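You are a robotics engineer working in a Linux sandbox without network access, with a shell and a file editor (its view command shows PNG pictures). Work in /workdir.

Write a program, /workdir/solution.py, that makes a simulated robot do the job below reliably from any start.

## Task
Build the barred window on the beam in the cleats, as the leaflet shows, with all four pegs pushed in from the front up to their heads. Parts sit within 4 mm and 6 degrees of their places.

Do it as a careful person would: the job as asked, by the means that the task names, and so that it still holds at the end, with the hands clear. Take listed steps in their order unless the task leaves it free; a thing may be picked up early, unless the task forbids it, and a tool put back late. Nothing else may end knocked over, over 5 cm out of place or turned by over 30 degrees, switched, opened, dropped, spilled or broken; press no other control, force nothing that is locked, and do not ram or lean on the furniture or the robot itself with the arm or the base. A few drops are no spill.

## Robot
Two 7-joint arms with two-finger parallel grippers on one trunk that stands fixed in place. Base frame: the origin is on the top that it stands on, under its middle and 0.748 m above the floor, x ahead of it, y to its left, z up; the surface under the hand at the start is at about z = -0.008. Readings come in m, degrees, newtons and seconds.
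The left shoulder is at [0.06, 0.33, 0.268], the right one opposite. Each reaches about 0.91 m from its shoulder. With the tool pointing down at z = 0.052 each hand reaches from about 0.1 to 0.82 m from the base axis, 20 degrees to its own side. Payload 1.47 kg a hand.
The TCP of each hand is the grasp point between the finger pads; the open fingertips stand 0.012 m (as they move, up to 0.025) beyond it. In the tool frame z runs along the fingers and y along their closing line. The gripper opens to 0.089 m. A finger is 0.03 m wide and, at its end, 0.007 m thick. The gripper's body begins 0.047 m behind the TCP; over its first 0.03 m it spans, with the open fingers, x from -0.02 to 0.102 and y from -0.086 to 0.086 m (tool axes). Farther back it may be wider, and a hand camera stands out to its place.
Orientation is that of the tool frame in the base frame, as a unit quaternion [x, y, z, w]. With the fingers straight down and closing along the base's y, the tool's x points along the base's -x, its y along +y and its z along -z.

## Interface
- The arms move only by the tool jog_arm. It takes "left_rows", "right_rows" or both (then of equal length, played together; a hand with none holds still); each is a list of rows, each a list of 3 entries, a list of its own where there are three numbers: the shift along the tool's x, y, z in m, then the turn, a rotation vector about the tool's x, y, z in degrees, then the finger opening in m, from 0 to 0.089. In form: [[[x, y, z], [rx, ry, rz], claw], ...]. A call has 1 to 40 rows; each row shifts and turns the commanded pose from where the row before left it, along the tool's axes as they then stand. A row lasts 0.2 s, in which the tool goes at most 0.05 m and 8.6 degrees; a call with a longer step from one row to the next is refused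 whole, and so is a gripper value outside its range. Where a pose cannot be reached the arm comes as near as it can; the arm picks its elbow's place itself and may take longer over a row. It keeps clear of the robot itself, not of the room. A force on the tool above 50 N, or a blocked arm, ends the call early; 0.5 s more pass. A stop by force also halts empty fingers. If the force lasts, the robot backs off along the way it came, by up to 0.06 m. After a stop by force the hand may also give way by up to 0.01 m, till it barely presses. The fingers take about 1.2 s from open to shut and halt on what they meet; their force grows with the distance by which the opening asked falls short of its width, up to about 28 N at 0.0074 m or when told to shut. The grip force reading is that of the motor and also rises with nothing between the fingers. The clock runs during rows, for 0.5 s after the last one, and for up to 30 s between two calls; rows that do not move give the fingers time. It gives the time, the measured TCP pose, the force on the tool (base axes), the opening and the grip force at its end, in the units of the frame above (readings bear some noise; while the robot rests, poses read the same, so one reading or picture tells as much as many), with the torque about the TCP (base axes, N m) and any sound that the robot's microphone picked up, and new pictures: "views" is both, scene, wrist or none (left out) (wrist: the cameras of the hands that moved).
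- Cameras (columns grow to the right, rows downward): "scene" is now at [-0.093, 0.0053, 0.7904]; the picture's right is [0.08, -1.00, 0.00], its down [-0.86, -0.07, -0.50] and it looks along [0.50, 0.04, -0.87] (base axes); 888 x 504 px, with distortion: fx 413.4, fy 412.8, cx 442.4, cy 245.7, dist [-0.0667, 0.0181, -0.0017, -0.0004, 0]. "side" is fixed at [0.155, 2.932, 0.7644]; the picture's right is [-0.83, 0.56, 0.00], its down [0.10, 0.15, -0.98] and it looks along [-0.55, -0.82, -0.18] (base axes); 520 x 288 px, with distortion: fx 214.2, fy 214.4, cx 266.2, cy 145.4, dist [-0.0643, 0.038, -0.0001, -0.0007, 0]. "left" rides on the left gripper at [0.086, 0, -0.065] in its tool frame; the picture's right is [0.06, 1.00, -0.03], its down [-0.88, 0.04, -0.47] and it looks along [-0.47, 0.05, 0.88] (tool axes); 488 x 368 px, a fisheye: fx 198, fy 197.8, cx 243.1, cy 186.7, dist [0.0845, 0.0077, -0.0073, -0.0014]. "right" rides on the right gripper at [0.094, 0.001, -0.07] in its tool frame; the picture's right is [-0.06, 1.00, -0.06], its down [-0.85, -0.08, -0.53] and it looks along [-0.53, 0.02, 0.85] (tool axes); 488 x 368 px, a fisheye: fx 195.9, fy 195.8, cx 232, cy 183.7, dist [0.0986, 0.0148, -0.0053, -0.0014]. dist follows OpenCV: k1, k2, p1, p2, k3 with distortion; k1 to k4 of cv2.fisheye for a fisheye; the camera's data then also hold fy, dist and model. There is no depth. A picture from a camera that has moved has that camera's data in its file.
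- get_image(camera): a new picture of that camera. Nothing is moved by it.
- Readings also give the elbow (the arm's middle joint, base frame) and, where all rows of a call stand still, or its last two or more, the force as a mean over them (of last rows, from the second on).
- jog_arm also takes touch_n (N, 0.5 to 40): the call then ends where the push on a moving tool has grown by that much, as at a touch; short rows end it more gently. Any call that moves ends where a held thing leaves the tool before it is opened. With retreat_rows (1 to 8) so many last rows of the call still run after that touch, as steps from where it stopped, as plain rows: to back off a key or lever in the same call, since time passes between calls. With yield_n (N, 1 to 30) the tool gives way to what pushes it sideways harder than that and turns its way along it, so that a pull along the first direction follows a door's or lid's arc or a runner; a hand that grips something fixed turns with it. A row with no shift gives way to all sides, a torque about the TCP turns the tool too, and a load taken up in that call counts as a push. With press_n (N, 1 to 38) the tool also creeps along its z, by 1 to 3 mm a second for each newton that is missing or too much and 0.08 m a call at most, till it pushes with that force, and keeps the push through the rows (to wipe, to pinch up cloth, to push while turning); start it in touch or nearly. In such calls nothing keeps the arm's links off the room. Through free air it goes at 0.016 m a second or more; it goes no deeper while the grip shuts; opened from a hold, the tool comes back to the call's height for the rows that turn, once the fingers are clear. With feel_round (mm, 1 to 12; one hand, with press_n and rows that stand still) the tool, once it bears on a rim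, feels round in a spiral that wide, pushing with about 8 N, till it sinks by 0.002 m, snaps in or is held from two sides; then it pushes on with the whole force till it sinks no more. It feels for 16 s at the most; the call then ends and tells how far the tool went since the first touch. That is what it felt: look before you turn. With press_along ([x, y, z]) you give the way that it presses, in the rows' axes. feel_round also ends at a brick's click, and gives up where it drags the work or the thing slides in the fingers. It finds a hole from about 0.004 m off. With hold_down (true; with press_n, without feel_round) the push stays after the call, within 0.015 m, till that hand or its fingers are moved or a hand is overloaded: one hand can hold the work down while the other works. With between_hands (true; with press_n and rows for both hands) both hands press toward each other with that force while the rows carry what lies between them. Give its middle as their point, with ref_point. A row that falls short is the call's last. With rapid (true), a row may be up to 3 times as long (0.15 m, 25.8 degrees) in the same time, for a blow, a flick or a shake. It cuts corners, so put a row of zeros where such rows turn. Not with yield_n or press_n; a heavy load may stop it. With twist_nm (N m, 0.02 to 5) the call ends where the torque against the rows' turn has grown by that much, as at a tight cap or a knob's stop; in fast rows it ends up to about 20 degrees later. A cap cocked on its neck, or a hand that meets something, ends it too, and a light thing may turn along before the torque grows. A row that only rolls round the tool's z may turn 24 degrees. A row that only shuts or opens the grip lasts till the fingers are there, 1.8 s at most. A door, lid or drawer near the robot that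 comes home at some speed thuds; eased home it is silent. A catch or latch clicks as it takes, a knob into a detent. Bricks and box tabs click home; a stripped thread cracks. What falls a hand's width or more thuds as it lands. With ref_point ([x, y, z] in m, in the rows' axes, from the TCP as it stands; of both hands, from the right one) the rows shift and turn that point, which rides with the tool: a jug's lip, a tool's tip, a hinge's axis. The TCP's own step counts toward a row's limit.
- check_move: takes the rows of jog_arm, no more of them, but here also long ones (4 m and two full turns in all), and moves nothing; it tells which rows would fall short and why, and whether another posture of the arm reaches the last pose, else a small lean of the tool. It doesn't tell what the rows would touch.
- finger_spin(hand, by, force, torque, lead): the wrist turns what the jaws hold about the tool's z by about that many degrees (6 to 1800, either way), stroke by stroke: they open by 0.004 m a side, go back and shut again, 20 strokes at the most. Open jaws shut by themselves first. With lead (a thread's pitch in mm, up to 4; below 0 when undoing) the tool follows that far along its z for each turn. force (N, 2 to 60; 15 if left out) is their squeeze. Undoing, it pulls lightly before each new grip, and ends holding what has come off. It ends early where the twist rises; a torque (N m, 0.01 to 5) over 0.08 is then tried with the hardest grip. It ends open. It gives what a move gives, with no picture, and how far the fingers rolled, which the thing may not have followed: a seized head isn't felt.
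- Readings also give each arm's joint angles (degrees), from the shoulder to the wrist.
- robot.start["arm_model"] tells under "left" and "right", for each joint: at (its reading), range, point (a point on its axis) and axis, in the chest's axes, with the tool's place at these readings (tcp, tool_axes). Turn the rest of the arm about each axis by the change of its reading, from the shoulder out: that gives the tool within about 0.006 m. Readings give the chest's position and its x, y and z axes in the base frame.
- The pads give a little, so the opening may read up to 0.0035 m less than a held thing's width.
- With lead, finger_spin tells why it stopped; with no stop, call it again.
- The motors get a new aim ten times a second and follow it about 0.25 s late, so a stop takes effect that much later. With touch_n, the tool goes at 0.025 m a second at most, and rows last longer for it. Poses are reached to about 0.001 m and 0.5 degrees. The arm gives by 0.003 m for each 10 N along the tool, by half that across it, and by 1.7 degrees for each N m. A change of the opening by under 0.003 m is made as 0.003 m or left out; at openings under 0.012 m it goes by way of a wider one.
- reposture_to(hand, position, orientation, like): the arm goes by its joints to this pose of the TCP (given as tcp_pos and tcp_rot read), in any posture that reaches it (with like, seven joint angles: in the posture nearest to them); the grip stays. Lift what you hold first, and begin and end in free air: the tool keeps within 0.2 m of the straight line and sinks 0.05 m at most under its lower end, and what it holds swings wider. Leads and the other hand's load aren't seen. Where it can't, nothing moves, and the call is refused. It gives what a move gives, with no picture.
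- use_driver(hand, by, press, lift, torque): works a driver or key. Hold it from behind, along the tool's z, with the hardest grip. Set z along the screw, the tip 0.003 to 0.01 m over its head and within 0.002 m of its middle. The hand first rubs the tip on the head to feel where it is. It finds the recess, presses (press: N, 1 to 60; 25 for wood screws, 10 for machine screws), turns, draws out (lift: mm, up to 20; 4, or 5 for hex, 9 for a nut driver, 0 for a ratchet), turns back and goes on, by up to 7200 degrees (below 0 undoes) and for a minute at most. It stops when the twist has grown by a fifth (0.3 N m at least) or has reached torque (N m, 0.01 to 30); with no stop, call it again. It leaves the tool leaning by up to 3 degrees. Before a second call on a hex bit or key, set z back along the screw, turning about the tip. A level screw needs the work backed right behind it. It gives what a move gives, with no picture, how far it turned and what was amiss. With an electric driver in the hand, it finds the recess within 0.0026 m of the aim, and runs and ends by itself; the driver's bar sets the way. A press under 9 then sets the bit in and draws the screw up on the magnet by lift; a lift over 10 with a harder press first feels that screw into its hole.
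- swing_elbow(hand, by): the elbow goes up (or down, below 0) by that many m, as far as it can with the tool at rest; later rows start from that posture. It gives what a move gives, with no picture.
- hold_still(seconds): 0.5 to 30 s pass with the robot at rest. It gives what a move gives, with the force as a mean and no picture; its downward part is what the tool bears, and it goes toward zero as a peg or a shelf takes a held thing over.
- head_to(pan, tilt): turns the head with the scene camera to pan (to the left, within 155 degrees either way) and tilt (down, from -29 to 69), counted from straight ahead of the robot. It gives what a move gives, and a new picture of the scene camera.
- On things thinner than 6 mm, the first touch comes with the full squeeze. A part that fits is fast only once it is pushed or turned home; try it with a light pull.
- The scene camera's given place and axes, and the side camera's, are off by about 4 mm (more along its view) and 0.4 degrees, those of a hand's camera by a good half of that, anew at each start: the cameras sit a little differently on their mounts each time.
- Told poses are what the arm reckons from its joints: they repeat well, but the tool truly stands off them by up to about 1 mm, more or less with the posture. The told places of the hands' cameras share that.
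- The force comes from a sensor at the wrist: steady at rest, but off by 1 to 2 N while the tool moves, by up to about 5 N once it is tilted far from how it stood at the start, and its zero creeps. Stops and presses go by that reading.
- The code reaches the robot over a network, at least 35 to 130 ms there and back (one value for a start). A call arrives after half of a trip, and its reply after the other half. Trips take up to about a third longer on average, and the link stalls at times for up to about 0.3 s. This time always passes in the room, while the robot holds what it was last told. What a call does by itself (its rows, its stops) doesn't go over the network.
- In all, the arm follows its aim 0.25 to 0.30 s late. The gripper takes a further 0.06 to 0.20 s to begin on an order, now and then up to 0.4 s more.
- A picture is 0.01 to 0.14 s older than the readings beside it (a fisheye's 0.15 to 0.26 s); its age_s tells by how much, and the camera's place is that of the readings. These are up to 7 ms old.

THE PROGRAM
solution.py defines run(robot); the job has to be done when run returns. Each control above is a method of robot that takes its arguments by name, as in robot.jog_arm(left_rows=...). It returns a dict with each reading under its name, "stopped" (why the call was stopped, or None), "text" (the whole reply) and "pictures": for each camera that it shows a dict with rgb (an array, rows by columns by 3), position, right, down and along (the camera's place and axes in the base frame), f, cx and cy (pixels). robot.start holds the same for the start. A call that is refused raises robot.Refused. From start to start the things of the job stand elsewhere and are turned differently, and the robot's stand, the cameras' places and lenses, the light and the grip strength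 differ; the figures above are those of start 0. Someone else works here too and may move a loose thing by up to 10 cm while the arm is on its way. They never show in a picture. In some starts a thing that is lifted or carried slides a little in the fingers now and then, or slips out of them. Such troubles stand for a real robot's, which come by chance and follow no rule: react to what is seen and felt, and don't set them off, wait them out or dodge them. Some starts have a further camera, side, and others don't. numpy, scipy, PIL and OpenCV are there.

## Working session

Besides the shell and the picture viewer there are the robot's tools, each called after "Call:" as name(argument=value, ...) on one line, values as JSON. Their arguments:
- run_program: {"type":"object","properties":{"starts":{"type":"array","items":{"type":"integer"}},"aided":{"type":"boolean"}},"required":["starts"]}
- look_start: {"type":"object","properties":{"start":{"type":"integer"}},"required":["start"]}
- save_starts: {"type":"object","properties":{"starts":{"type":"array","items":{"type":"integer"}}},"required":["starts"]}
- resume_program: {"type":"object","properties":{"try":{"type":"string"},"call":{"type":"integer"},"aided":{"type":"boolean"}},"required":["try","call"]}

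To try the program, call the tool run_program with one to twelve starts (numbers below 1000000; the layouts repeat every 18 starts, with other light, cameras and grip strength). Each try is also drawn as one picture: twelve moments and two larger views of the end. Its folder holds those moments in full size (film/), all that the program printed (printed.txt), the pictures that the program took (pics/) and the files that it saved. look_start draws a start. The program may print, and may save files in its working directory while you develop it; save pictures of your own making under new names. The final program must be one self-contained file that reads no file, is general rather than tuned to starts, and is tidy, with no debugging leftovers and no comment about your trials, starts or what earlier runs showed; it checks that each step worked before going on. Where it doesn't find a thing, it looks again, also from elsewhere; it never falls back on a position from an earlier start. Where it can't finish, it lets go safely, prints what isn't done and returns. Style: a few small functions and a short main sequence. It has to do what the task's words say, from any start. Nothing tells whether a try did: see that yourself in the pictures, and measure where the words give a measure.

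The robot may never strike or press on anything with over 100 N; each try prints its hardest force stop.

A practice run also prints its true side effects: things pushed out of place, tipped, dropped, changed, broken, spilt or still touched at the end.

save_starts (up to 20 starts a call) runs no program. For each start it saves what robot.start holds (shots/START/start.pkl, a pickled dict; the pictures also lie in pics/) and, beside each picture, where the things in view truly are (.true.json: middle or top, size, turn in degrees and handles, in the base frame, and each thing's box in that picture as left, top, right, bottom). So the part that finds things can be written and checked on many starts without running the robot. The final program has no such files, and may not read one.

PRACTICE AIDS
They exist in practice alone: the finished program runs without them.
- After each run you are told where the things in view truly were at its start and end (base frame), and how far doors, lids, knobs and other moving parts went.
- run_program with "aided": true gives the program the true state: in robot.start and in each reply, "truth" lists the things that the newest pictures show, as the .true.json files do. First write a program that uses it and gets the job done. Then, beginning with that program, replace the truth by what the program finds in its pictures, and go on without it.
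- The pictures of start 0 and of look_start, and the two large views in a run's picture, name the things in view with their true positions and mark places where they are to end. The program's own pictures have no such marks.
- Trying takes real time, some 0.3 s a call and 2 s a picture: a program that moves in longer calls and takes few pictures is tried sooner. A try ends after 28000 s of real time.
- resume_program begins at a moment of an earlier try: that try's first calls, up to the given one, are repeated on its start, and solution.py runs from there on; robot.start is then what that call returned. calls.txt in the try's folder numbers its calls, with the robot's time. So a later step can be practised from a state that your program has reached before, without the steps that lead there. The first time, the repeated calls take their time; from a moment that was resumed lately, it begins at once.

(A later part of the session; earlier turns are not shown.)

```bash
cd /workdir && cat src/d_vision.py src/e_arm.py
```

```text
# ---------------------------------------------------------------- seeing

TINT_SPREAD = np.array([0.4, 0.06, 0.2])
NEAR, FAR = (3, 2, 1.5, 1.5), (6, 4, 3, 2, 1.5, 1.5)  # pixels within which edges are paired, round by round
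BREEDING = (  # survivors, children of each, their scatter in m, edge map, edge samples
    (1000, 1, 0, 0, 24), (300, 10, 0.008, 0, 40), (120, 20, 0.007, 0, 60), (60, 30, 0.006, 0, 80),
    (30, 40, 0.005, 0, 100), (20, 50, 0.003, 0, 150), (10, 60, 0.0015, 1, 300))


class View:
    """A picture of a hand camera, with the boxes of the hands that stand in it."""

    def __init__(self, picture, arm, hands):
        self.picture, self.arm, self.hands = picture, arm, hands
        self.told = camera_pose(picture)
        smooth = cv2.GaussianBlur(picture["rgb"].astype(np.float32), (0, 0), 0.7)
        self.image = smooth + 1.5 * cv2.GaussianBlur(smooth - smooth.mean(2, keepdims=True), (0, 0), 0.7)
        tints = np.log(smooth + 4) @ np.float32([[1 / 3, 1, 0], [1 / 3, -1, 1], [1 / 3, 0, -1]])
        self.tints = tints - np.median(tints[20:-140:4, 60:-60:4], (0, 1))

    @property
    def eye(self):
        return self.told @ twist(self.arm.camera_error)

    def pixels(self, local):
        """Where points given in the camera's frame appear, and whether they are in the picture."""
        lens, (k1, k2, k3, k4) = self.picture, map(float, self.picture["dist"])
        off_axis = np.sqrt(local[..., 0] ** 2 + local[..., 1] ** 2) + 1e-9
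        angle = np.arctan2(off_axis, local[..., 2])
        square = angle * angle
        gain = angle * (1 + square * (k1 + square * (k2 + square * (k3 + square * k4)))) / off_axis
        u, v = lens["f"] * gain * local[..., 0] + lens["cx"], lens["fy"] * gain * local[..., 1] + lens["cy"]
        rows, columns = self.image.shape[:2]
        return np.stack([u, v], -1), (angle < 1.12) & (u > 4) & (v > 4) & (u < columns - 5) & (v < rows - 5)

    def project(self, points):
        return self.pixels(carry(inverse(self.eye), points))

    @cached_property
    def edge_maps(self):
        """How well an edge of each of eight directions stands out near each pixel: coarse, then fine."""
        dx, dy = (cv2.Sobel(self.image, -1, k, 1 - k, ksize=1) for k in (1, 0))
        light = cv2.blur(self.image.mean(2), (7, 7)) + 15
        xx, xy, yy = (dx * dx).sum(2), (dx * dy).sum(2), (dy * dy).sum(2)
        strength, doubled = np.clip(np.sqrt(xx + yy) / light / 0.3 - 0.25, 0, 1), np.arctan2(-2 * xy, yy - xx)
        maps = np.dstack([strength * np.clip(2 * np.cos(doubled - k * np.pi / 4) - 0.8, 0, 1) for k in range(8)])
        near = [cv2.GaussianBlur(cv2.dilate(maps, np.ones((3, 3))), (0, 0), 2), cv2.GaussianBlur(maps, (0, 0), 0.7)]
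        return np.array([100 * (level - cv2.blur(level, (25, 25))) for level in near]).astype(np.int8)

    def scores(self, edges, poses, level):
        """How well the edge samples lie on the picture's edges, for many poses."""
        local, edges = (inverse(self.eye) @ poses)[:, :3].astype(np.float32), edges.astype(np.float32)
        points, tangents, face_a, face_b = (
            np.moveaxis(np.moveaxis(local[..., :3], 1, 0) @ edges[:, k:k + 3].T, 0, -1) for k in (0, 3, 6, 9))
        points += local[:, None, :, 3]
        sight = -unit(points)
        facing = np.maximum((face_a * sight).sum(-1), (face_b * sight).sum(-1)) > 0.12
        if edges[:, 12].any():
            points, facing = points + edges[:, 12:] * unit(np.cross(tangents, sight)), facing | (edges[:, 12] != 0)
        uv, inside = self.pixels(points)
        run, seen = self.pixels(points + 0.001 * tangents)[0] - uv, inside & facing
        direction = np.rint(np.arctan2(run[..., 1], run[..., 0]) * (8 / np.pi)).astype(int) & 7
        u, v = (np.rint(uv[..., k] * seen).astype(int) for k in (0, 1))
        return (self.edge_maps[level][v, u, direction] * seen).sum(1) / (facing.sum(1) + 3) / 100

    def likeness(self, part, poses):
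        """How much of the part, in each pose, covers pixels of its own tint rather than the bench's."""
        uv, inside = self.project(carry(poses, part.spine(9)))
        u, v = (np.rint(uv[..., k] * inside).astype(int) for k in (0, 1))
        tint = np.array(TINTS[part.kind])
        return (inside * (1 + np.tanh((self.tints[v, u] - 0.6 * tint) @ (tint / TINT_SPREAD ** 2) / 2)) / 2).mean(-1)

    def sees(self, points, screens):
        return self.project(points)[1] & ~hidden(self.eye[:3, 3], points, np.vstack([self.hands, screens]), 0.01)

    def match(self, part, eye, cores, reach):
        """Pairs the part's visible edge samples with picture edges up to reach pixels off.

        Gives the points, each one's offset in pixels, that offset's slope in space, and the edge's strength.
        """
        edges, own_eye = part.edges, (inverse(part.pose) @ eye)[:3, 3]
        sight = unit(own_eye - edges[:, :3])
        facing = np.maximum((edges[:, 6:9] * sight).sum(1), (edges[:, 9:12] * sight).sum(1)) > 0.12
        points = carry(part.pose, edges[:, :3] + edges[:, 12:] * unit(np.cross(edges[:, 3:6], sight)))
        uv, inside = self.pixels(carry(inverse(eye), points))
        seen = (inside & (facing | (edges[:, 12] != 0)) & (np.abs((edges[:, 3:6] * sight).sum(1)) < 0.97)
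                & ~hidden(eye[:3, 3], points, np.vstack([cores, self.hands])))
        points, uv, tangents = points[seen], uv[seen], edges[seen, 3:6] @ part.pose[:3, :3].T
        if not seen.any():
            return points, np.zeros(0), points, np.zeros(0)
        flow = (self.pixels(carry(inverse(eye), points[:, None] + 1e-5 * np.eye(3)))[0] - uv[:, None]) / 1e-5
        along = unit((tangents[:, None] @ flow)[:, 0])
        across, steps = along[:, ::-1] * (1, -1), np.arange(-reach - 1, reach + 1.1, 0.5)
        lines = uv[:, None] + steps[:, None] * across[:, None]
        colours = sum(cv2.remap(self.image, (lines + k * along[:, None]).astype(np.float32), None, cv2.INTER_CUBIC)
                      for k in (-1, 0, 1)) / 3
        change = np.linalg.norm(colours[:, 2:] - colours[:, :-2], axis=2) / (colours.mean((1, 2))[:, None] + 15)
        before, here, after = change[:, :-2], change[:, 1:-1], change[:, 2:]
        peaks = np.where((here >= before) & (here >= after), np.minimum(here / 0.2, 1.5), 0)
        pick = np.arange(len(uv)), np.argmax(peaks * np.exp(-(steps[2:-2] / reach) ** 2), 1)
        offsets = steps[2:-2][pick[1]] + ((before - after) / np.minimum(before - 2 * here + after, -1e-6))[pick] / 4
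        return points, offsets, (flow @ across[..., None])[..., 0], np.clip(2 * peaks[pick] - 0.4, 0, 1)


def camera_pose(picture):
    return tidy(pose(picture["position"], np.column_stack([picture["right"], picture["down"], picture["along"]])))


def levers(frame, points, slopes):
    """How offsets change when the points are shifted along and turned about the frame's axes."""
    return np.hstack([slopes @ frame[:3, :3], np.cross(points - frame[:3, 3], slopes) @ frame[:3, :3]])


def spread(mm, degrees):
    return np.r_[np.broadcast_to(mm, 3) / 1000, np.radians(np.broadcast_to(degrees, 3))] + 1e-7


def fit(free, views, others=(), reaches=NEAR, calibrate=False, sway=1.0, evidence=0):
    """Moves parts onto the pictures' edges by least squares; gives the share of each one's edges that is seen.

    free lists (part, frame, spread): how far the part may shift along and turn about that frame's axes.
    Each view may be off its told place, the more so with sway. To calibrate is to fit the kit's scale
    and the hand cameras' mounting errors too. A share is taken of at least evidence edge samples.
    """
    arms = list({view.arm.name: view.arm for view in views}.values()) if calibrate else []
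    sigma = np.array([item[2] for item in free] + [sway * spread(0.4, 0.07)] * len(views)
                     + [spread(2.5, 0.3)] * len(arms) + [[0.05 if calibrate else 1e-7] * 6])
    state = np.zeros_like(sigma)
    for k, arm in enumerate(arms, len(free) + len(views)):
        state[k] = arm.camera_error
    first = [(part.pose, part.scale) for part, _, _ in free]
    for reach in reaches:
        cores = np.vstack([part.cores() for part in [item[0] for item in free] + list(others)])
        found = []
        for (i, (part, frame, _)), (j, view) in product(enumerate(free), enumerate(views, len(free))):
            eye = view.eye @ twist(state[j])
            points, offsets, slopes, strengths = view.match(part, eye, cores, reach)
            J = np.zeros((len(points),) + state.shape)
            J[:, i], J[:, j] = levers(frame, points, slopes), -levers(eye, points, slopes)
            J[:, -1, 0] = ((points - part.centre) * slopes).sum(1)
            if calibrate:
                J[:, len(free) + len(views) + arms.index(view.arm)] = J[:, j]
            found.append((J.reshape(len(J), state.size), offsets, strengths, np.full(len(J), i)))
        J, offsets, strengths, owner = map(np.concatenate, zip(*found))
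        misses = offsets
        for _ in range(5):
            weighted = J.T * strengths / (1 + (4 * misses / reach) ** 2) / 0.5 ** 2
            step = np.linalg.solve(weighted @ J + np.diag(sigma.ravel() ** -2),
                                   weighted @ offsets - (state / sigma ** 2).ravel())
            misses = offsets - J @ step
        state += step.reshape(state.shape)
        for (part, frame, _), (at, scale), change in zip(free, first, state):
            part.pose, part.scale = tidy(frame @ twist(change) @ inverse(frame) @ at), scale * (1 + state[-1, 0])
        for k, arm in enumerate(arms, len(free) + len(views)):
            arm.camera_error = state[k].copy()
    hits = strengths * (np.abs(misses) < 0.8)
    return [hits[owner == i].sum() / max((owner == i).sum() + 5, evidence) for i in range(len(free))]


def in_sight(part, views, others=()):
    """How many of a part's edge samples the views should show."""
    cores = np.vstack([each.cores() for each in (part, *others)])
    return sum(len(view.match(part, view.eye, cores, 1)[0]) for view in views)


def spot_beam(view, height=0.043, grain=0.0015):
    """The best match in a view for the beam's row of dark holes, as (score, beam)."""
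    xs, ys = np.arange(0.05, 0.7, grain), np.arange(-0.7, 0.7, grain)
    uv, inside = view.project(np.stack(np.broadcast_arrays(xs[:, None], ys, height), -1))
    flat = np.log(np.abs(cv2.remap(view.image[..., 0], uv.astype(np.float32), None, cv2.INTER_LINEAR)) + 8)
    dark = cv2.GaussianBlur(cv2.morphologyEx(flat, cv2.MORPH_BLACKHAT, np.ones((17, 17))), (0, 0), 2.5) * inside
    blobs = np.argwhere((dark == cv2.dilate(dark, np.ones((13, 13)))) & (dark > 0.2))
    blobs = blobs[np.argsort(-dark[tuple(blobs.T)])[:400]]
    run = (blobs[None] - blobs[:, None]) / np.ptp(BAR_X)
    i, j = np.nonzero((np.abs(np.linalg.norm(run, axis=2) * grain - 0.96) < 0.13) & (run[..., 1] < 0))
    if not len(i):
        return 0, None
    middle, run = (blobs[i] + blobs[j]) / 2, run[i, j]

    def shade(xs, y=0.0):
        at = middle[:, None] + np.array(xs)[:, None] * run[:, None] + y * (run[:, ::-1] * (1, -1))[:, None]
        return cv2.remap(flat, at[..., ::-1].astype(np.float32), None, cv2.INTER_LINEAR)

    holes = np.r_[BAR_X, -POST_X, POST_X]
    around = np.min([shade(holes + 0.021), shade(holes - 0.021), shade(holes, 0.016), shade(holes, -0.016)], 0)
    scores = np.clip(around - shade(holes), -0.3, 0.6).mean(1)
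    k = np.argmax(scores)
    scale = np.linalg.norm(run[k]) * grain
    at = shift(*((xs[0], ys[0]) + middle[k] * grain), height - 0.04 * scale)
    return scores[k], Part("beam", at @ turn(Z, np.degrees(np.arctan2(run[k, 1], run[k, 0]))), scale)


def ground(points, solids, highest=0.07):
    """The height of the topmost thing under each point, leaving out things that are higher than that."""
    heights, corners = np.full((1000, 1000), -1, np.float32), carry(solids, CORNERS)
    for solid in sorted(corners[corners[..., 2].max(1) < highest], key=lambda solid: solid[:, 2].max()):
        cv2.fillConvexPoly(heights, cv2.convexHull(np.int32(solid[:, :2] * 400 + 500)), solid[:, 2].max())
    cells = np.clip(np.int32(points * 400 + 500), 0, 999)
    return heights[cells[..., 1], cells[..., 0]]


def resting_poses(part, spots, solids, fallen):
    """Random poses in which a part might stand, lie or lean over these spots; a fallen one also steeply or high up."""
    rests = RANDOM.choice(RESTS[part.kind] + [turn(X, 90), turn(X, 180)] * fallen, len(spots))
    tilts = RANDOM.uniform(-25, 25, len(spots)) * RANDOM.choice([0, 0, 0.25, 1] + [2.5] * fallen, len(spots))
    poses = pose(spots * (1, 1, 0)) @ turn(Z, RANDOM.uniform(0, 360, len(spots))) @ turn(Y, tilts) @ rests
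    spine, foot = carry(poses, part.spine(21)), carry(poses, part.corners)[..., 2].min(1)
    under = np.where(RANDOM.random((len(spots), 1)) < 0.2 * fallen, ground(spine, solids, 0.25), ground(spine, solids))
    poses[:, 2, 3] = (under - spine[..., 2]).max(1) + spine[..., 2].min(1) - foot
    return poses


def best_views(views, points, screens, count):
    """Weights of the nearest views that show each point."""
    weights = np.array([view.sees(points, screens) / (0.6 + ((points - view.eye[:3, 3]) ** 2).sum(1) / 0.4 ** 2)
                        for view in views])
    return weights * (np.argsort(np.argsort(-weights, 0), 0) < count)


def search(part, poses, views, solids):
    """Breeds the guessed poses of a part toward those that the views support; gives the best distinct ones."""
    extent = part.corners.max(0)
    scatter = np.r_[1 + 30 * extent, 1 / np.sqrt((extent ** 2).sum() - extent ** 2)]
    for survivors, children, noise, level, count in BREEDING:
        shape = len(poses), children, 6
        steps = RANDOM.normal(0, noise, shape) * scatter * (RANDOM.random(shape) < 0.4)
        steps[:, 0] = 0
        centres, brood = poses[:, :3, 3], poses[:, None] @ twist(steps)
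        edges, totals = RANDOM.permutation(part.edges)[:count], np.zeros(brood.shape[:2])
        weights = best_views(views, centres, solids if children > 1 else NO_BOXES, 4 + 2 * level)
        for view, weight in zip(views, weights):
            if weight.any():
                tried = brood[weight > 0].reshape(-1, 4, 4)
                scores = view.scores(edges, tried, level) + 0.3 * view.likeness(part, tried)
                totals[weight > 0] += weight[weight > 0, None] * scores.reshape(-1, children)
        order = np.argsort(-totals.max(1) / (weights.sum(0) + 0.5))
        poses = brood[order, totals.argmax(1)[order]]
        cells = np.hstack([np.floor(poses[:, :3, 3] / (0.01 + extent.max() / 10)), np.abs(poses[:, 2, :3]) > 0.7])
        poses = poses[np.sort(np.unique(cells, axis=0, return_index=True)[1])[:2 * survivors]]
        poses = poses[clearance(poses[:, None] @ part.solids, solids, 0.0) > -0.004 - noise][:survivors]
    return [Part(part.kind, at, part.scale) for at in poses]


def confirm(part, views, others, freedom, **options):
    """Fits a part in the views that show it best; tells how sure it is that the part is there."""
    weights = best_views(views, part.centre[None], np.vstack([other.cores() for other in others]), 6)[:, 0]
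    views = [view for view, weight in zip(views, weights) if weight]
    if not views:
        return 0
    support = fit([(part, *freedom)], views, others, **options)[0]
    return support * (0.5 + 0.5 * np.mean([view.likeness(part, part.pose) for view in views]))


# ---------------------------------------------------------------- the robot

WIDE = 0.089
DOWN = turn(Y, 180)
MAST = np.array([box((-0.05, 0.05), (-0.05, 0.05), (-0.02, 0.078)), box((-0.03, 0.075), (-0.027, 0.027), (0.078, 0.1)),
                 turn(Y, -8) @ box((-0.04, 0.03), (-0.027, 0.027), (0.1, 0.85))]
                + [box((-0.03, 0.14), (k * 0.262, k * 0.398), (-0.02, 0)) for k in SIDES]     # the arms' plates
                + [box((-0.035, 0.01), (k * 0.3, k * 0.36), (0, 0.04)) for k in SIDES])       # and plugs
COLUMN = np.array([turn(Z, yaw) @ box((-r, r), (-0.55 * r, 0.55 * r), z) for yaw in (0, 60, 120)
                   for r, z in ((0.062, (-0.27, -0.25)), (0.046, (-0.27, -0.05)))])
HAND_BALLS = np.array([(0, 0, -back, 0.04) for back in (0.24, 0.19, 0.14, 0.1)]
                      + [(0, k * 0.047, -0.06, 0.015) for k in SIDES] + [(0, 0, -back, 0.025) for back in (0.035, 0)]
                      + [(0.097, 0, -0.08, 0.022)])


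def fingertip(opening):
    """How far the fingertips stand beyond the TCP."""
    return np.sqrt(0.055 ** 2 - (opening / 2 - 0.009) ** 2) - 0.03


class Arm:
    """An arm with its gripper and camera: aim is the commanded pose of the tool, pose the measured one."""

    def __init__(self, robot, name):
        start = robot.start
        self.robot, self.name = robot, name
        self.chain = Chain(start["arm_model"][name], pose(start["chest position"], np.transpose(start["chest axes"])))
        self.column = pose(self.chain.shoulder) @ COLUMN
        self.stem = np.array([(*self.chain.shoulder[:2], z, 0.055) for z in np.arange(0.02, 0.27, 0.04)])
        self.read(start)
        self.aim, self.claw = self.pose, float(min(self.opening, WIDE))
        self.mount, self.camera_error = inverse(self.pose) @ camera_pose(start["pictures"][name]), np.zeros(6)
        self.load, self.hold, self.refused = None, None, NO_POSTURES

    def read(self, reply):
        keys = "tcp_pos", "tcp_rot", "wrist_force", "wrist_torque", "opening", "joint angles"
        position, rotation, force, self.torque, self.opening, joints = (
            np.array(reply[f"{self.name}_{key}"]) for key in keys)
        self.pose, self.time = pose(position, Rotation.from_quat(rotation).as_matrix()), reply["time_s"]
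        self.force, self.q = np.array(reply.get(f"{self.name}_mean force", force)), np.radians(joints)

    def picture(self):
        picture = self.robot.get_image(camera=self.name)["pictures"][self.name]
        self.pose = camera_pose(picture) @ inverse(self.mount)
        return picture

    def hand(self, opening):
        """Boxes round the hand, in the tool's frame."""
        side, tip = opening / 2, fingertip(opening)
        boxes = [box((-0.022, 0.034), (-0.052, 0.052), (-0.08, -0.047)),
                 box((-0.039, 0.039), (-0.052, 0.052), (-0.29, -0.08)),
                 box((-0.062, 0.07), (-0.018, 0.018), (-0.125, -0.078)),
                 self.mount @ box((-0.015, 0.015), (-0.015, 0.015), (-0.03, 0.002))]
        for k in SIDES:
            boxes += [box((-x, x), (k * side, k * (side + y)), z) for x, y, z in (
                (0.016, 0.007, (tip - 0.042, tip)), (0.012, 0.013, (tip - 0.042, tip - 0.01)),
                (0.016, 0.026, (tip - 0.058, tip - 0.038)), (0.008, 0.056 - 0.14 * opening, (-0.085, tip - 0.052)))]
        return np.array(boxes)

    def riding(self):
        """Boxes round the hand and its load, in the tool's frame."""
        return np.vstack([self.hand(self.opening), self.hold @ self.load.solids if self.load else NO_BOXES])

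    def balls(self, q):
        """The arm with its hand and load in these postures, much as the robot reckons when it keeps clear of itself."""
        (T, links), riding = self.chain.links(q), HAND_BALLS
        if self.load:
            riding = np.vstack([riding, np.insert(carry(self.hold, self.load.spine(7)), 3, 0.01, -1)])
        return np.hstack([links, np.insert(carry(T, riding[:, :3]), 3, riding[:, 3], -1)])

    def boxes(self):
        """Boxes round the whole arm as it stands."""
        links = self.chain.links(self.q[None])[1][0]
        return np.vstack([self.column, cubes(links), self.pose @ self.hand(self.opening)])

    def rows(self, goals):
        steps = inverse(np.vstack([self.aim[None], goals[:-1]])) @ goals
        return [[step[:3, 3].tolist(), np.degrees(rotvec(step)).tolist(), self.claw] for step in steps]

    def move(self, *way, step=0.045, rest=0, **touch):
        """Takes the tool along a way, then rests for so many rows. Tells whether nothing stopped it."""
        goals = densify([self.aim, *way, *way[-1:] * rest], step)
        for chunk in np.array_split(goals, (len(goals) + 39) // 40):
            reply = self.robot.jog_arm(**{f"{self.name}_rows": self.rows(chunk)}, **touch)
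            self.read(reply)
            distance, degrees = (0, 0) if touch and not reply["stopped"] else apart(self.pose, chunk[-1])
            kept_turn = degrees < 1.5 and (not reply["stopped"] or apart(self.aim, chunk[-1])[1] < 0.01)
            self.aim = pose((self.pose if reply["stopped"] or distance > 0.003 else chunk[-1])[:3, 3],
                            (chunk[-1] if kept_turn else self.pose)[:3, :3])
            if reply["stopped"] or distance > 0.02 or degrees > 5:
                return False
        return True

    def glide(self, *way, **options):
        """A move through free air, with one correction if it ends a little off."""
        if not (self.move(*way, **options) and (np.allclose(self.aim, way[-1]) or self.move(way[-1], **options))):
            raise Trouble("the arm was stopped on its way")

    def feel(self, by, force, step=0.003):
        """Shifts the tool slowly, in one call, till it meets that force. Tells whether it got to the end."""
        return self.move(pose(by) @ self.aim, step=max(step, np.linalg.norm(by) / 39), touch_n=force)

    def hop(self, spot, way):
        """Lifts the tool off what it has met along a way, and sets it on lightly at a spot beside that."""
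        there = pose(spot, self.aim[:3, :3])
        off = pose(((spot - self.aim[:3, 3]) @ way - 0.0025) * way) @ self.aim
        return self.move(off, off, pose(-0.0025 * way) @ there, pose(0.0015 * way) @ there, step=0.005, touch_n=40)

    def push(self, by, force, torque=np.inf):
        """Shifts the tool as far as that force, or that torque about the closing line, takes it, then eases off.

        From the first touch it goes step by step and gives way to what pushes it sideways. A load that sticks
        hops round in a growing circle till it sinks or is held from the side. At last the tool wriggles.
        """
        way, end, free_force, free_torque = unit(by), self.pose[:3, 3] + by, self.force, self.torque
        circle = carry(turn(way, 137.5 * np.arange(26)), unit(np.cross(way, X + Z))[None])[:, 0]
        self.feel(by, 3, 0.002)
        spot, stuck, going = self.pose[:3, 3], 0, True
        while going and (to_go := (end - self.pose[:3, 3]) @ way) > 0.001 and stuck < (24 if to_go > 0.003 else 4):
            felt, twisting = self.force - free_force, abs((self.torque - free_torque) @ self.pose[:3, 1])
            sideways, sunk = felt - felt @ way * way, (self.pose[:3, 3] - spot) @ way > 0.001
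            held = stuck > 4 and (np.linalg.norm(sideways) > 4 or not self.load)
            spot, stuck = (self.pose[:3, 3], 1) if sunk else (spot, max(stuck + 1, 20 * held))
            groping = 4 < stuck < 20
            spare = min((3.5 if groping else force) + felt @ way, 25 * (torque - twisting))
            if groping and spare < 2:
                going = self.hop(spot + 0.0006 * (stuck - 4) ** 0.75 * circle[stuck], way)
            else:
                aside = 0.001 * sideways / max(np.linalg.norm(sideways), 2.5) + 0.002 * circle[stuck] * (stuck > 20)
                going = self.feel(np.clip(0.0004 * spare, -0.003, min(to_go + 0.001, 0.003)) * way + aside, 40, 0.005)
        self.feel((self.pose - self.aim)[:3, 3], 40, 0.005)

    def grip(self, opening):
        self.claw = float(opening)
        self.move(self.aim)

    def objection(self, way):
        """What the robot itself finds amiss with a way; empty if nothing."""
        try:
            reply = self.robot.check_move(**{f"{self.name}_rows": self.rows(np.array(way))})
        except self.robot.Refused:
            return "refused"
        return reply["text"] if f"{self.name} hand would fall short" in reply else ""

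    def reposture(self, q):
        """Goes by the joints to a posture; tells whether the robot agreed to."""
        goal = self.chain.forward(q[None])[0][0]
        try:
            self.read(self.robot.reposture_to(
                hand=self.name, position=goal[:3, 3].tolist(), like=np.degrees(q).tolist(),
                orientation=Rotation.from_matrix(goal[:3, :3]).as_quat().tolist()))
        except self.robot.Refused:
            return False
        self.aim = goal if apart(goal, self.pose)[0] < 0.005 else self.pose
        if self.aim is not goal:
            raise Trouble("the arm was stopped on its way")
        return True
```

```bash
cd /workdir && cat src/f_site.py src/g_survey.py
```

```text
# ---------------------------------------------------------------- getting about

UNSURVEYED = box((-0.2, 1), (-1, 1), (-0.1, 0.22))[None]
FOLDED = np.radians(166)  # an elbow bent farther than this leaves the hand little freedom


class Site:
    """What is known of the bench: the bottom beam, the loose parts and those built in."""

    def __init__(self, robot):
        self.arms = [Arm(robot, "left"), Arm(robot, "right")]
        self.beam, self.loose, self.built, self.lost, self.doubted = None, [], [], [], []
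        self.leaflet, self.keep_out = leaflet(0, 0.33), UNSURVEYED

    @property
    def frame(self):
        """Maps the kit's nominal measures in the window's frame to the base frame."""
        return self.beam.pose @ np.diag([self.beam.scale] * 3 + [1])

    @property
    def time(self):
        return max(arm.time for arm in self.arms)

    def at(self, x, y, z):
        return self.beam.pose @ shift(*np.multiply((x, y, z), self.beam.scale))

    def point(self, x, y, z=0.0):
        return self.at(x, y, z)[:3, 3]

    def parts(self, *without):
        """The parts that are not in a hand."""
        without = [None, *without] + [arm.load for arm in self.arms]
        return [part for part in [self.beam] + self.loose + self.built if part not in without]

    def solids(self, *without):
        """Boxes round what things can rest on."""
        return np.vstack([self.frame @ FURNITURE] + [part.boxes() for part in self.parts(*without)])

    def obstacles(self, *without):
        """Boxes round all that the arms keep clear of."""
        known = [self.solids(*without), self.frame @ self.leaflet, self.beam.pose @ WALLS] if self.beam else []
        return np.vstack([MAST, self.keep_out, *known])

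    def lose(self, part, doubted=False):
        """Notes that a part has to be looked for. A doubted one may never have been where it was believed to be."""
        self.loose.remove(part)
        self.lost.append(part)
        self.doubted += [part] * doubted

    def find(self, lost, part):
        self.lost.remove(lost)
        self.loose.append(part)

    def other(self, arm):
        return self.arms[arm is self.arms[0]]

    def nearer(self, point):
        return self.arms[int(point[1] < 0)]

    def view(self, arm):
        return View(arm.picture(), arm, np.vstack([MAST] + [each.boxes() for each in self.arms]))


class Space:
    """What an arm has to keep clear of: things in the room, the robot's trunk, and the other arm in some postures."""

    def __init__(self, site, arm, things, postures=NO_POSTURES):
        other = site.other(arm)
        self.arm, self.things, self.balls, links = arm, things, other.stem, NO_BOXES
        if len(postures):
            self.things = np.vstack([things, *(other.chain.forward(postures)[0][:, None] @ other.riding())])
            self.balls = np.vstack([other.stem, *other.balls(postures)])
            links = np.vstack(cubes(other.balls(postures)[:, ELBOW_TO_WRIST]))
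        self.boxes = np.vstack([self.things, arm.column, other.column, links])

    def hand_gaps(self, poses, riding):
        return clearance(poses.reshape(-1, 1, 4, 4) @ riding, self.boxes).reshape(poses.shape[:-2])

    def arm_gaps(self, q):
        """The room that there is to spare round the arm in each posture."""
        balls = self.arm.balls(q)
        own = np.min([ball_gaps(balls, self.balls), ball_gaps(balls[:, FOREARM_ON], self.arm.stem),
                      ball_gaps(balls[:, FOREARM_ON], balls[:, SHOULDER])], 0)
        balls[:, ELBOW, 3] += 0.035  # the arm picks its elbow's place itself
        return np.minimum(own - 0.02, clearance(cubes(balls[:, ELBOW_TO_WRIST]), self.things, 0.045) - 0.015)

    def trail_cost(self, trail, goal):
        """How crowded a run of postures toward a goal is; infinite if there is none, or if it is needlessly tight."""
        if trail is None:
            return np.inf
        room = self.arm_gaps(np.vstack([trail, goal]))
        return np.inf if room.min() < min(0.003, room[0] - 0.003, room[-1] - 0.005) else crowding(room[1:]).max()

    def rate(self, goals, hand, margin, *approaches):
        """Two postures for each goal and their costs, infinite where the arm can't reach or isn't clear by the margin.

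        The same has to hold at the poses from which the goals are approached.
        """
        chain, postures, costs = self.arm.chain, np.zeros((len(goals), 2, 7)), np.full((len(goals), 2), np.inf)
        gaps = self.hand_gaps(np.array([goals, *approaches]), hand).min(0)
        if gaps.max(initial=-1) > margin:
            postures[gaps > margin], costs[gaps > margin] = chain.postures(goals[gaps > margin])
        i, j = np.nonzero(np.isfinite(costs))
        if len(i):
            room = self.arm_gaps(postures[i, j])
            for poses in approaches:
                q, miss = chain.solve(postures[i, j], poses[i], 4)
                room = np.where(miss < 0.002, np.minimum(room, self.arm_gaps(q)), -1)
            refusals = (np.abs(postures[i, j, None] - self.arm.refused).max(-1) < 0.2).sum(1)
            cramped = postures[i, j, 2] ** 2 + (np.maximum(0, postures[i, j, 3] - FOLDED) / 0.12) ** 2
            extra = 1.5 * crowding(room) + crowding(gaps[i]) + 2 * refusals + cramped
            costs[i, j] += np.where(room > margin - 0.008, extra, np.inf)
        return postures, costs


def crowding(gaps, ample=0.03):
    """A cost that grows as gaps shrink."""
    return (1 - gaps / ample) ** 2


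def raised(arm, ends, postures, height, wander):
    """Poses and postures over the two ends of a way, drawn toward the shoulder where the arm would be stretched.

    With wander they lie a little aside, and toward the back of the hand.
    """
    rise, back = np.maximum(0, height - ends[:, 2:3, 3]), bool(wander) * RANDOM.uniform(0, 0.5, (2, 1))
    ends = pose(rise * (Z - back * ends[:, :3, 2] * (1, 1, 0)) + RANDOM.normal(0, wander / 2, (2, 3))) @ ends
    for _ in range(4):
        q, miss = arm.chain.solve(postures, ends, 10)
        stretched = (q[:, 3:4] < 0.8) & (rise > 0)
        if not stretched.any():
            break
        ends = pose(0.05 * stretched * unit((arm.chain.shoulder - ends[:, :3, 3]) * (1, 1, 0))) @ ends
    return ends, q, miss.max() < 0.002 and not stretched.any()


def swing_between(space, riding, q, wander):
    """Postures that lead from one to another; with wander, in the freest of many bows."""
    chain, share = space.arm.chain, np.linspace(0, 1, int(np.abs(q[1] - q[0]).max() / 0.4 + 80 * wander) + 2)[:, None]
    bows = RANDOM.normal(0, 8 * wander, (40 if wander else 1, 1, 7)) * (1, 1, 0, 1, 0.5, 1, 1)
    swings = np.clip(q[0] + share * (q[1] - q[0]) + np.sin(np.pi * share) * bows, chain.low + 0.06, chain.high - 0.06)
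    postures = swings.reshape(-1, 7)
    gaps = np.minimum(space.hand_gaps(chain.forward(postures)[0], riding), space.arm_gaps(postures))
    return swings[(crowding(gaps).reshape(len(bows), -1).sum(1) + np.abs(bows).sum((1, 2))).argmin()]


def routes(space, goal, posture, wander):
    """Ways that rise, cross over and come down to the goal with the arm and its load clear, best first.

    They cross in a swing or in a straight line. High above everything they may cross by the joints, to the
    posture given with them.
    """
    arm, riding, found = space.arm, space.arm.riding(), []
    if bulky := arm.load and arm.load.kind != "peg":  # it may sag in the fingers
        riding = np.vstack([riding, pose(-0.02 * goal[2, :3]) @ arm.hold @ arm.load.solids])
    for height in (0, 0.1, 0.18, 0.26, 0.33, 0.38, 0.44, 0.5):
        ends, q, reached = raised(arm, np.array([arm.aim, goal]), np.array([arm.q, posture]), height, wander)
        if not reached:
            continue
        swing = swing_between(space, riding, q, wander)
        crossings = [(swing, None)]
        if len(swing) > 2 and apart(*ends)[1] < 60:
            crossings.append((q, None))
        if carry(ends[:, None] @ riding, CORNERS)[..., 2].min() > 0.285 and not (wander and bulky):
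            crossings.append((np.linspace(*q, len(swing)), q[1]))
        for crossing, by_joints in crossings:
            way = [arm.aim, ends[0], *arm.chain.forward(crossing)[0][1:-1], ends[1], goal]
            gaps = space.hand_gaps(densify(way, 0.012, 5), riding)
            if gaps.min() < min(0.008, gaps[0], gaps[-1]) - 0.001:
                continue
            trail = arm.chain.follow(*(([arm.q], way) if by_joints is None else ([arm.q, *crossing], way[-2:])))
            cost = (1 + 30 * crowding(gaps)).sum() + 100 * space.trail_cost(trail, posture)
            if cost < np.inf:
                cost += 150 * np.abs(trail[-1] - posture).max() ** 2 + 10 * (by_joints is not None)
                found.append((cost, way, by_joints))
    return sorted(found, key=lambda route: route[0])[:1 if wander else 3]


def go_along(space, way, posture):
    """Follows a way in legs, each only if it is clear from the posture that the arm has taken by then."""
    arm, goals = space.arm, densify(way)
    legs = np.array_split(goals, len(goals) // 9 + 1)
    for leg in legs:
        if np.isinf(space.trail_cost(arm.chain.follow([arm.q], [arm.aim, *leg]), posture)):
            log("TROUBLE", "ASTRAY")
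            raise NoWay("the arm has swung out of its way")
        arm.glide(*leg, rest=2 * (leg is legs[-1]))


def travel(site, arm, goal, posture, keep_clear=NO_BOXES):
    """Takes the tool through free air to a goal, with the arm in about that posture."""
    if np.allclose(goal, arm.aim):
        return
    space = Space(site, arm, np.vstack([site.obstacles(), keep_clear]), site.other(arm).q[None])
    objection = ""
    for wander in np.linspace(0, 0.1, 16 if arm.load else 7):
        for _, way, by_joints in routes(space, goal, posture, wander):
            if by_joints is not None:
                if arm.objection(way[:2]):
                    continue
                arm.glide(way[1])
                way = way[-2:] if arm.reposture(by_joints) else way[1:]
            if not (objection := arm.objection(way)):
                return go_along(space, way, posture)
            if by_joints is not None:
                break
        if "with the tool turned" in objection:  # no posture reaches the goal as it is
            break
    log("NOWAY", arm.name, np.degrees(posture).round(), space.arm_gaps(np.array([arm.q, posture])).round(3))
    arm.refused = np.vstack([arm.refused, posture])
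    raise NoWay("there is no free way")


def best_few(costs, postures):
    """The indices of a few cheap goals and their postures, each unlike those before it."""
    found = []
    while len(found) < 4 and np.isfinite(costs).any():
        found.append(np.unravel_index(costs.argmin(), costs.shape))
        costs = costs + 3 * np.exp(-((postures - postures[found[-1]])[..., :4] ** 2).sum(-1) / 0.5)
        costs[found[-1]] = np.inf
    return found


def go_to_best(site, arm, goals, penalties, coming, margin=0.015):
    """Takes a hand to a cheap one of many goals, well clear of the other arm now and in its coming postures."""
    space = Space(site, arm, site.obstacles(), np.vstack([site.other(arm).q, coming]))
    order = np.argsort(penalties - 0.7 * RANDOM.gumbel(size=len(goals)))[:2500]
    order = order[space.hand_gaps(goals[order], arm.riding()) > 0.015]
    for tried in np.array_split(order, len(order) // 800 + 1):
        postures, costs = space.rate(goals[tried], arm.riding(), margin)
        fine = np.isfinite(costs)
        if fine.any():
            elbow_room = ball_gaps(arm.balls(postures[fine])[:, ELBOW], space.balls)
            costs[fine] += 3 * crowding(np.minimum(elbow_room, 0.2), 0.2)
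        for i, j in best_few(costs + penalties[tried, None] + 0.12 * np.abs(postures - arm.q).max(-1), postures):
            with suppress(NoWay):
                log("goto", arm.name, "%.1f %.1f" % (costs[i, j], penalties[tried[i]]), len(order), fine.sum())
                return travel(site, arm, goals[tried[i]], postures[i, j])
    raise NoWay("there is no place for the hand")


def aim_camera(site, arm, points, distance, sights, coming=NO_POSTURES):
    """Takes a hand camera to where it sees some points from about that far, along one of the lines of sight."""
    yaw, tilt, aside, factor = RANDOM.uniform((0, -90, -0.8, 0), (360, 45, 0.8, 1), (12000, 4)).T
    turned, gaze = turn(Z, yaw) @ turn(Y, 180 - tilt), turn(Y, -20)[:3, 2]
    rays = distance * (1 + 1.4 * factor[:, None] ** 2) * carry(turned, unit(gaze + aside[:, None, None] * Y))[:, 0]
    goals = np.vstack([arm.aim[None], pose(points[0] - rays) @ turned @ pose(-arm.mount[:3, 3])])
    rays = points[0] - (goals @ arm.mount)[:, :3, 3]
    screens = np.vstack([MAST, arm.column, site.other(arm).boxes()] + [part.cores() for part in site.parts()])
    penalties = (1.5 * np.abs(np.linalg.norm(rays, axis=1) / distance - 1)
                 + 4 * (1 - unit(rays) @ unit(sights).T).min(1)
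                 + ((unit(rays)[:, None] @ goals[:, :3, :3])[:, 0] - gaze) ** 2 @ (6, 2.5, 4))
    penalties[0] -= 0.3
    near = np.linalg.norm(goals[:, :3, 3] - 0.25 * goals[:, :3, 2] - arm.chain.shoulder, axis=1) < 0.71
    for point, local in zip(points, np.swapaxes(carry(inverse(goals[near]), points), 0, 1)):
        behind_hand = hidden(arm.mount[:3, 3], local, arm.riding())
        penalties[near] += 2.5 * (behind_hand | hidden(point, points[0] - rays[near], screens))
    go_to_best(site, arm, goals[near & (penalties < 9)], penalties[near & (penalties < 9)], coming)


def look_at(site, arm, target, distance, *sights):
    """A list with a view of a point along a line of sight in the window's axes; empty if the arm can't get there."""
    with suppress(NoWay):
        points = target + np.outer((0, 0.012, -0.012), Y)
        aim_camera(site, arm, points, distance, sights @ (site.beam.pose if site.beam else UPRIGHT)[:3, :3].T)
        return [site.view(arm)]
    return []


def stand_aside(site, arm, coming=NO_POSTURES):
    side = np.sign(arm.chain.shoulder[1])
    bearing, reach, yaw = grid(range(-40, 161, 20), (0.3, 0.42, 0.54), range(0, 360, 60)).T
    spots = pose(arm.chain.shoulder) @ turn(Z, side * bearing) @ pose(np.outer(reach, X) + 0.1 * Z)
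    goals = spots @ turn(Z, yaw) @ DOWN
    away = np.linalg.norm((goals[:, :3, 3] - site.beam.centre)[:, :2], axis=1)
    go_to_best(site, arm, goals, 6 * np.maximum(0, 0.5 - away) + (bearing > 120), coming, -0.02)


def make_room(site, arm, coming=NO_POSTURES):
    """Takes the other arm aside, clear of this one's coming postures. If this one hems it in, it goes first."""
    try:
        stand_aside(site, site.other(arm), coming)
    except NoWay:
        stand_aside(site, arm)
        stand_aside(site, site.other(arm), coming)


# ---------------------------------------------------------------- finding the parts

KIT = {  # how many there are, and the part of the bench where they are looked for first
    "top beam": (1, (-0.03, 0.03), (0.07, 0.12)), "post": (2, (0.2, 0.65), (-0.2, 0.3)),
    "strap": (2, (-0.22, 0.22), (0.13, 0.2)), "bar": (6, (-0.45, -0.25), (-0.12, 0.12)),
    "collar": (4, (0, 0.55), (-0.33, 0.08)), "peg": (4, (-0.16, 0.16), (-0.13, -0.04))}
RACKS = {"bar": grid((-0.316, -0.386), (-0.065, 0, 0.065), [0.1]), "post": grid((0.32, 0.389), [0.083], [0.106])}
OVERVIEW = [((0.42, 0.1), (0.1, 0.3, -1)), ((-0.3, 0.03), (-0.4, 0.2, -1)), ((0.05, 0.08), (0.4, 0.2, -1)),
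            ((0.12, -0.2), (0.2, -0.5, -1)), ((-0.3, 0), (0.5, -0.1, -1)), ((0.45, -0.15), (-0.2, -0.4, -1)),
            ((0.22, -0.17), (-0.1, -0.4, -1)), ((0.35, 0.05), (0.6, 0, -1)), ((0.3, 0.08), (-0.6, 0, -1))]
SURE, LIKELY = 0.55, 0.38


def level(part, mm, degrees):
    """A part's freedom to move along and about the base frame's axes."""
    return pose(part.centre), spread(mm, degrees)


def find_beam(site):
    views = [site.view(arm) for arm in site.arms]
    for y in (0.15, -0.15, 0.35, -0.35, 0, None):
        score, beam = best(map(spot_beam, views))
        if score > 0.45 and fit([(beam, *level(beam, 8, (0, 0, 2)))], views, (), (5, 4, 3, 2, 1.5), True)[0] > 0.55:
            site.beam = beam
            return
        if y is not None:
            views += look_at(site, site.nearer((0, y)), np.array([0.33, y, 0]), 0.4, (0.2, 0, -1))
    raise Trouble("the bottom beam was not found")


def overview(site):
    """Views of the whole bench."""
    return [view for spot, sight in OVERVIEW
            for view in look_at(site, site.arms[spot[0] > 0.15], site.point(*spot), 0.36, sight)]


def close_ups(site):
    """Views of the beam from four sides with each hand."""
    views = []
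    for arm, side in zip(site.arms, SIDES):
        make_room(site, arm)
        for x, sight in ((0.05, (0, 0.6, -1)), (0, (0.7, 0, -1)), (-0.05, (0, -0.6, -1)), (0, (-0.7, 0, -1))):
            views += look_at(site, arm, site.point(x * side, -0.03, 0.03), 0.17, sight)
    return views


def calibrate(site, views):
    fit([(site.beam, *level(site.beam, 8, (0, 0, 2)))], views, site.loose, FAR, calibrate=True)


def find_leaflet(site, views):
    """Finds where along the back of the board the white leaflet stands."""
    xs = np.arange(-0.4, 0.401, 0.01)
    points = carry(site.frame @ shift(y=0.262) @ turn(X, -28), grid(xs, [0], np.arange(0.02, 0.2, 0.01)))
    white, count = 0, 1
    for view in views:
        seen, grey = view.sees(points, NO_BOXES), view.picture["rgb"].min(2)
        u, v = np.rint(view.project(points)[0].T * seen).astype(int)
        white += (seen * grey[v, u] / np.percentile(grey, 98)).reshape(len(xs), -1).sum(1)
        count += seen.reshape(len(xs), -1).sum(1)
    site.leaflet = leaflet(xs[np.convolve(white / count, np.ones(45), "same").argmax()], 0.24)


def doubted(site, part):
    """How often a part of this kind was believed to be there and could not be taken."""
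    return sum(clearance(part.boxes()[None], old.boxes())[0] < 0 for old in site.doubted if old.kind == part.kind)


def expected(site, part):
    """Whether a part of this kind that is being looked for was let go right there."""
    return any(old.kind == part.kind and old not in site.doubted and apart(old.pose, part.pose)[0] < 0.03
               for old in site.lost)


def locate(site, kind, region, views, fallen=False):
    """Searches a region (a flat box) in the views for one more part of a kind; gives a score and the best guess."""
    def trial(guess):
        score = confirm(guess, views, site.parts(), level(guess, 4, 5), evidence=1.2 * len(part.edges))
        perch = carry(guess.pose, part.corners)[:, 2].min() - site.beam.centre[2]
        score = score * 0.85 ** min(doubted(site, guess), 2) + 0.18 * expected(site, guess)
        free = clearance(guess.cores()[None], np.vstack([solids, shift(z=0.02) @ MAST]))[0] > -0.003
        return (score - np.clip(3 * (perch - 0.015), 0, 0.1)) * free, guess

    part, found = Part(kind, None, site.beam.scale), []
    solids = np.vstack([site.solids(), MAST] + [arm.column for arm in site.arms])
    for _ in range(3):
        area = region
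        for _ in range(2):
            spots = carry(area, RANDOM.uniform(-1, 1, (18000, 3)) * RANDOM.choice([1, 1, 1, 1, 0.2], (18000, 1)))
            score, guess = best(map(trial, search(part, resting_poses(part, spots, solids, fallen), views, solids)))
            area = pose(guess.centre, 0.03 * np.eye(3)) if guess else region
            found.append((score, guess))
        if best(found)[0] > SURE + 0.15 * fallen:
            break
    log("locate", kind, round(best(found)[0], 2), best(found)[1] and (inverse(site.beam.pose) @ best(found)[1].pose)[:3, 2:].T.ravel().round(3))
    return best(found)


def in_racks(site, kind, views):
    """The parts of a kind, other than the known ones, that the views show in their rack."""
    parts = [Part(kind, site.at(*hole), site.beam.scale) for hole in RACKS.get(kind, ())]
    return [part for part in parts if min(np.linalg.norm(part.centre - other.centre) for other in site.parts()) > 0.02
            and confirm(part, views, site.parts(), level(part, (3, 3, 1), 1.5)) > 0.28]


def missing(site, kind):
    return KIT[kind][0] - sum(part.kind == kind for part in site.parts())


def locate_all(site, kinds, views):
    for kind in kinds:
        while missing(site, kind):
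            score, part = locate(site, kind, site.frame @ box(*KIT[kind][1:], (0, 0)), views)
            if score < LIKELY:
                break
            site.loose.append(part)


def survey(site):
    """Finds the beam and the loose parts, and calibrates the hand cameras on the beam."""
    find_beam(site)
    views = overview(site)
    calibrate(site, views)
    find_leaflet(site, views)
    for kind in RACKS:
        site.loose += in_racks(site, kind, views)
    locate_all(site, ("top beam", "post"), views)
    site.keep_out = UNSURVEYED if missing(site, "post") or missing(site, "bar") else shift(z=-0.17) @ UNSURVEYED
    views += close_ups(site)
    calibrate(site, views)
    for part in site.loose:
        part.scale = site.beam.scale
        confirm(part, views, site.parts(part), level(part, 3, 2))
    locate_all(site, KIT, views)
    site.keep_out = NO_BOXES
    site.lost = [Part(kind, site.at(*np.mean(KIT[kind][1:], 1), 0.3), site.beam.scale)
                 for kind in KIT for _ in range(missing(site, kind))]


def look_round(site, spot, distance):
    """Views of a spot from three sides."""
    sights = turn(Z, RANDOM.uniform(0, 120) + np.arange(0, 360, 120))[:, :3, :3] @ (0.6, 0, -1)
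    make_room(site, site.nearer(spot))
    return sum((look_at(site, site.nearer(spot), spot, distance, sight) for sight in sights), [])


def look_for(site, lost):
    """Looks for a part that has moved or fallen: first round where it was, then all over the bench."""
    near, anywhere = pose(lost.centre, 0.17 * np.eye(3)), site.frame @ box((-0.7, 0.7), (-0.4, 0.35), (0, 0))
    site.keep_out = np.vstack([site.keep_out, shift(z=-0.16) @ UNSURVEYED] + [lost.boxes()] * (lost in site.doubted))
    views, found = look_round(site, lost.centre * (1, 1, 0), 0.2 + 1.5 * min(lost.corners.max(), 0.12)), []
    for attempt, region in enumerate((near, near, anywhere, anywhere)):
        if attempt == 2:
            views += overview(site)
        found += [(1, part) for part in in_racks(site, lost.kind, views) if doubted(site, part) < 2]
        score, part = locate(site, lost.kind, region, views, fallen=True)
        if score > 0.22 and best(found)[0] < 1:
            views += look_round(site, part.centre, 0.13 + 0.5 * part.corners.max())
            found.append(locate(site, lost.kind, pose(part.centre, 0.04 * np.eye(3)), views, fallen=True))
        if best(found)[0] > SURE - 0.1 * (lost.kind == "peg"):
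            break
    site.keep_out, (score, part) = NO_BOXES, best(found)
    dump(views, [part] if part else [], "l")
    if score > 0.8 * LIKELY:
        site.find(lost, part)
        while clearance(part.cores()[None], site.frame @ site.leaflet)[0] < 0:
            site.leaflet = shift(y=0.003) @ site.leaflet @ np.diag([0.99, 1, 1, 1])
```

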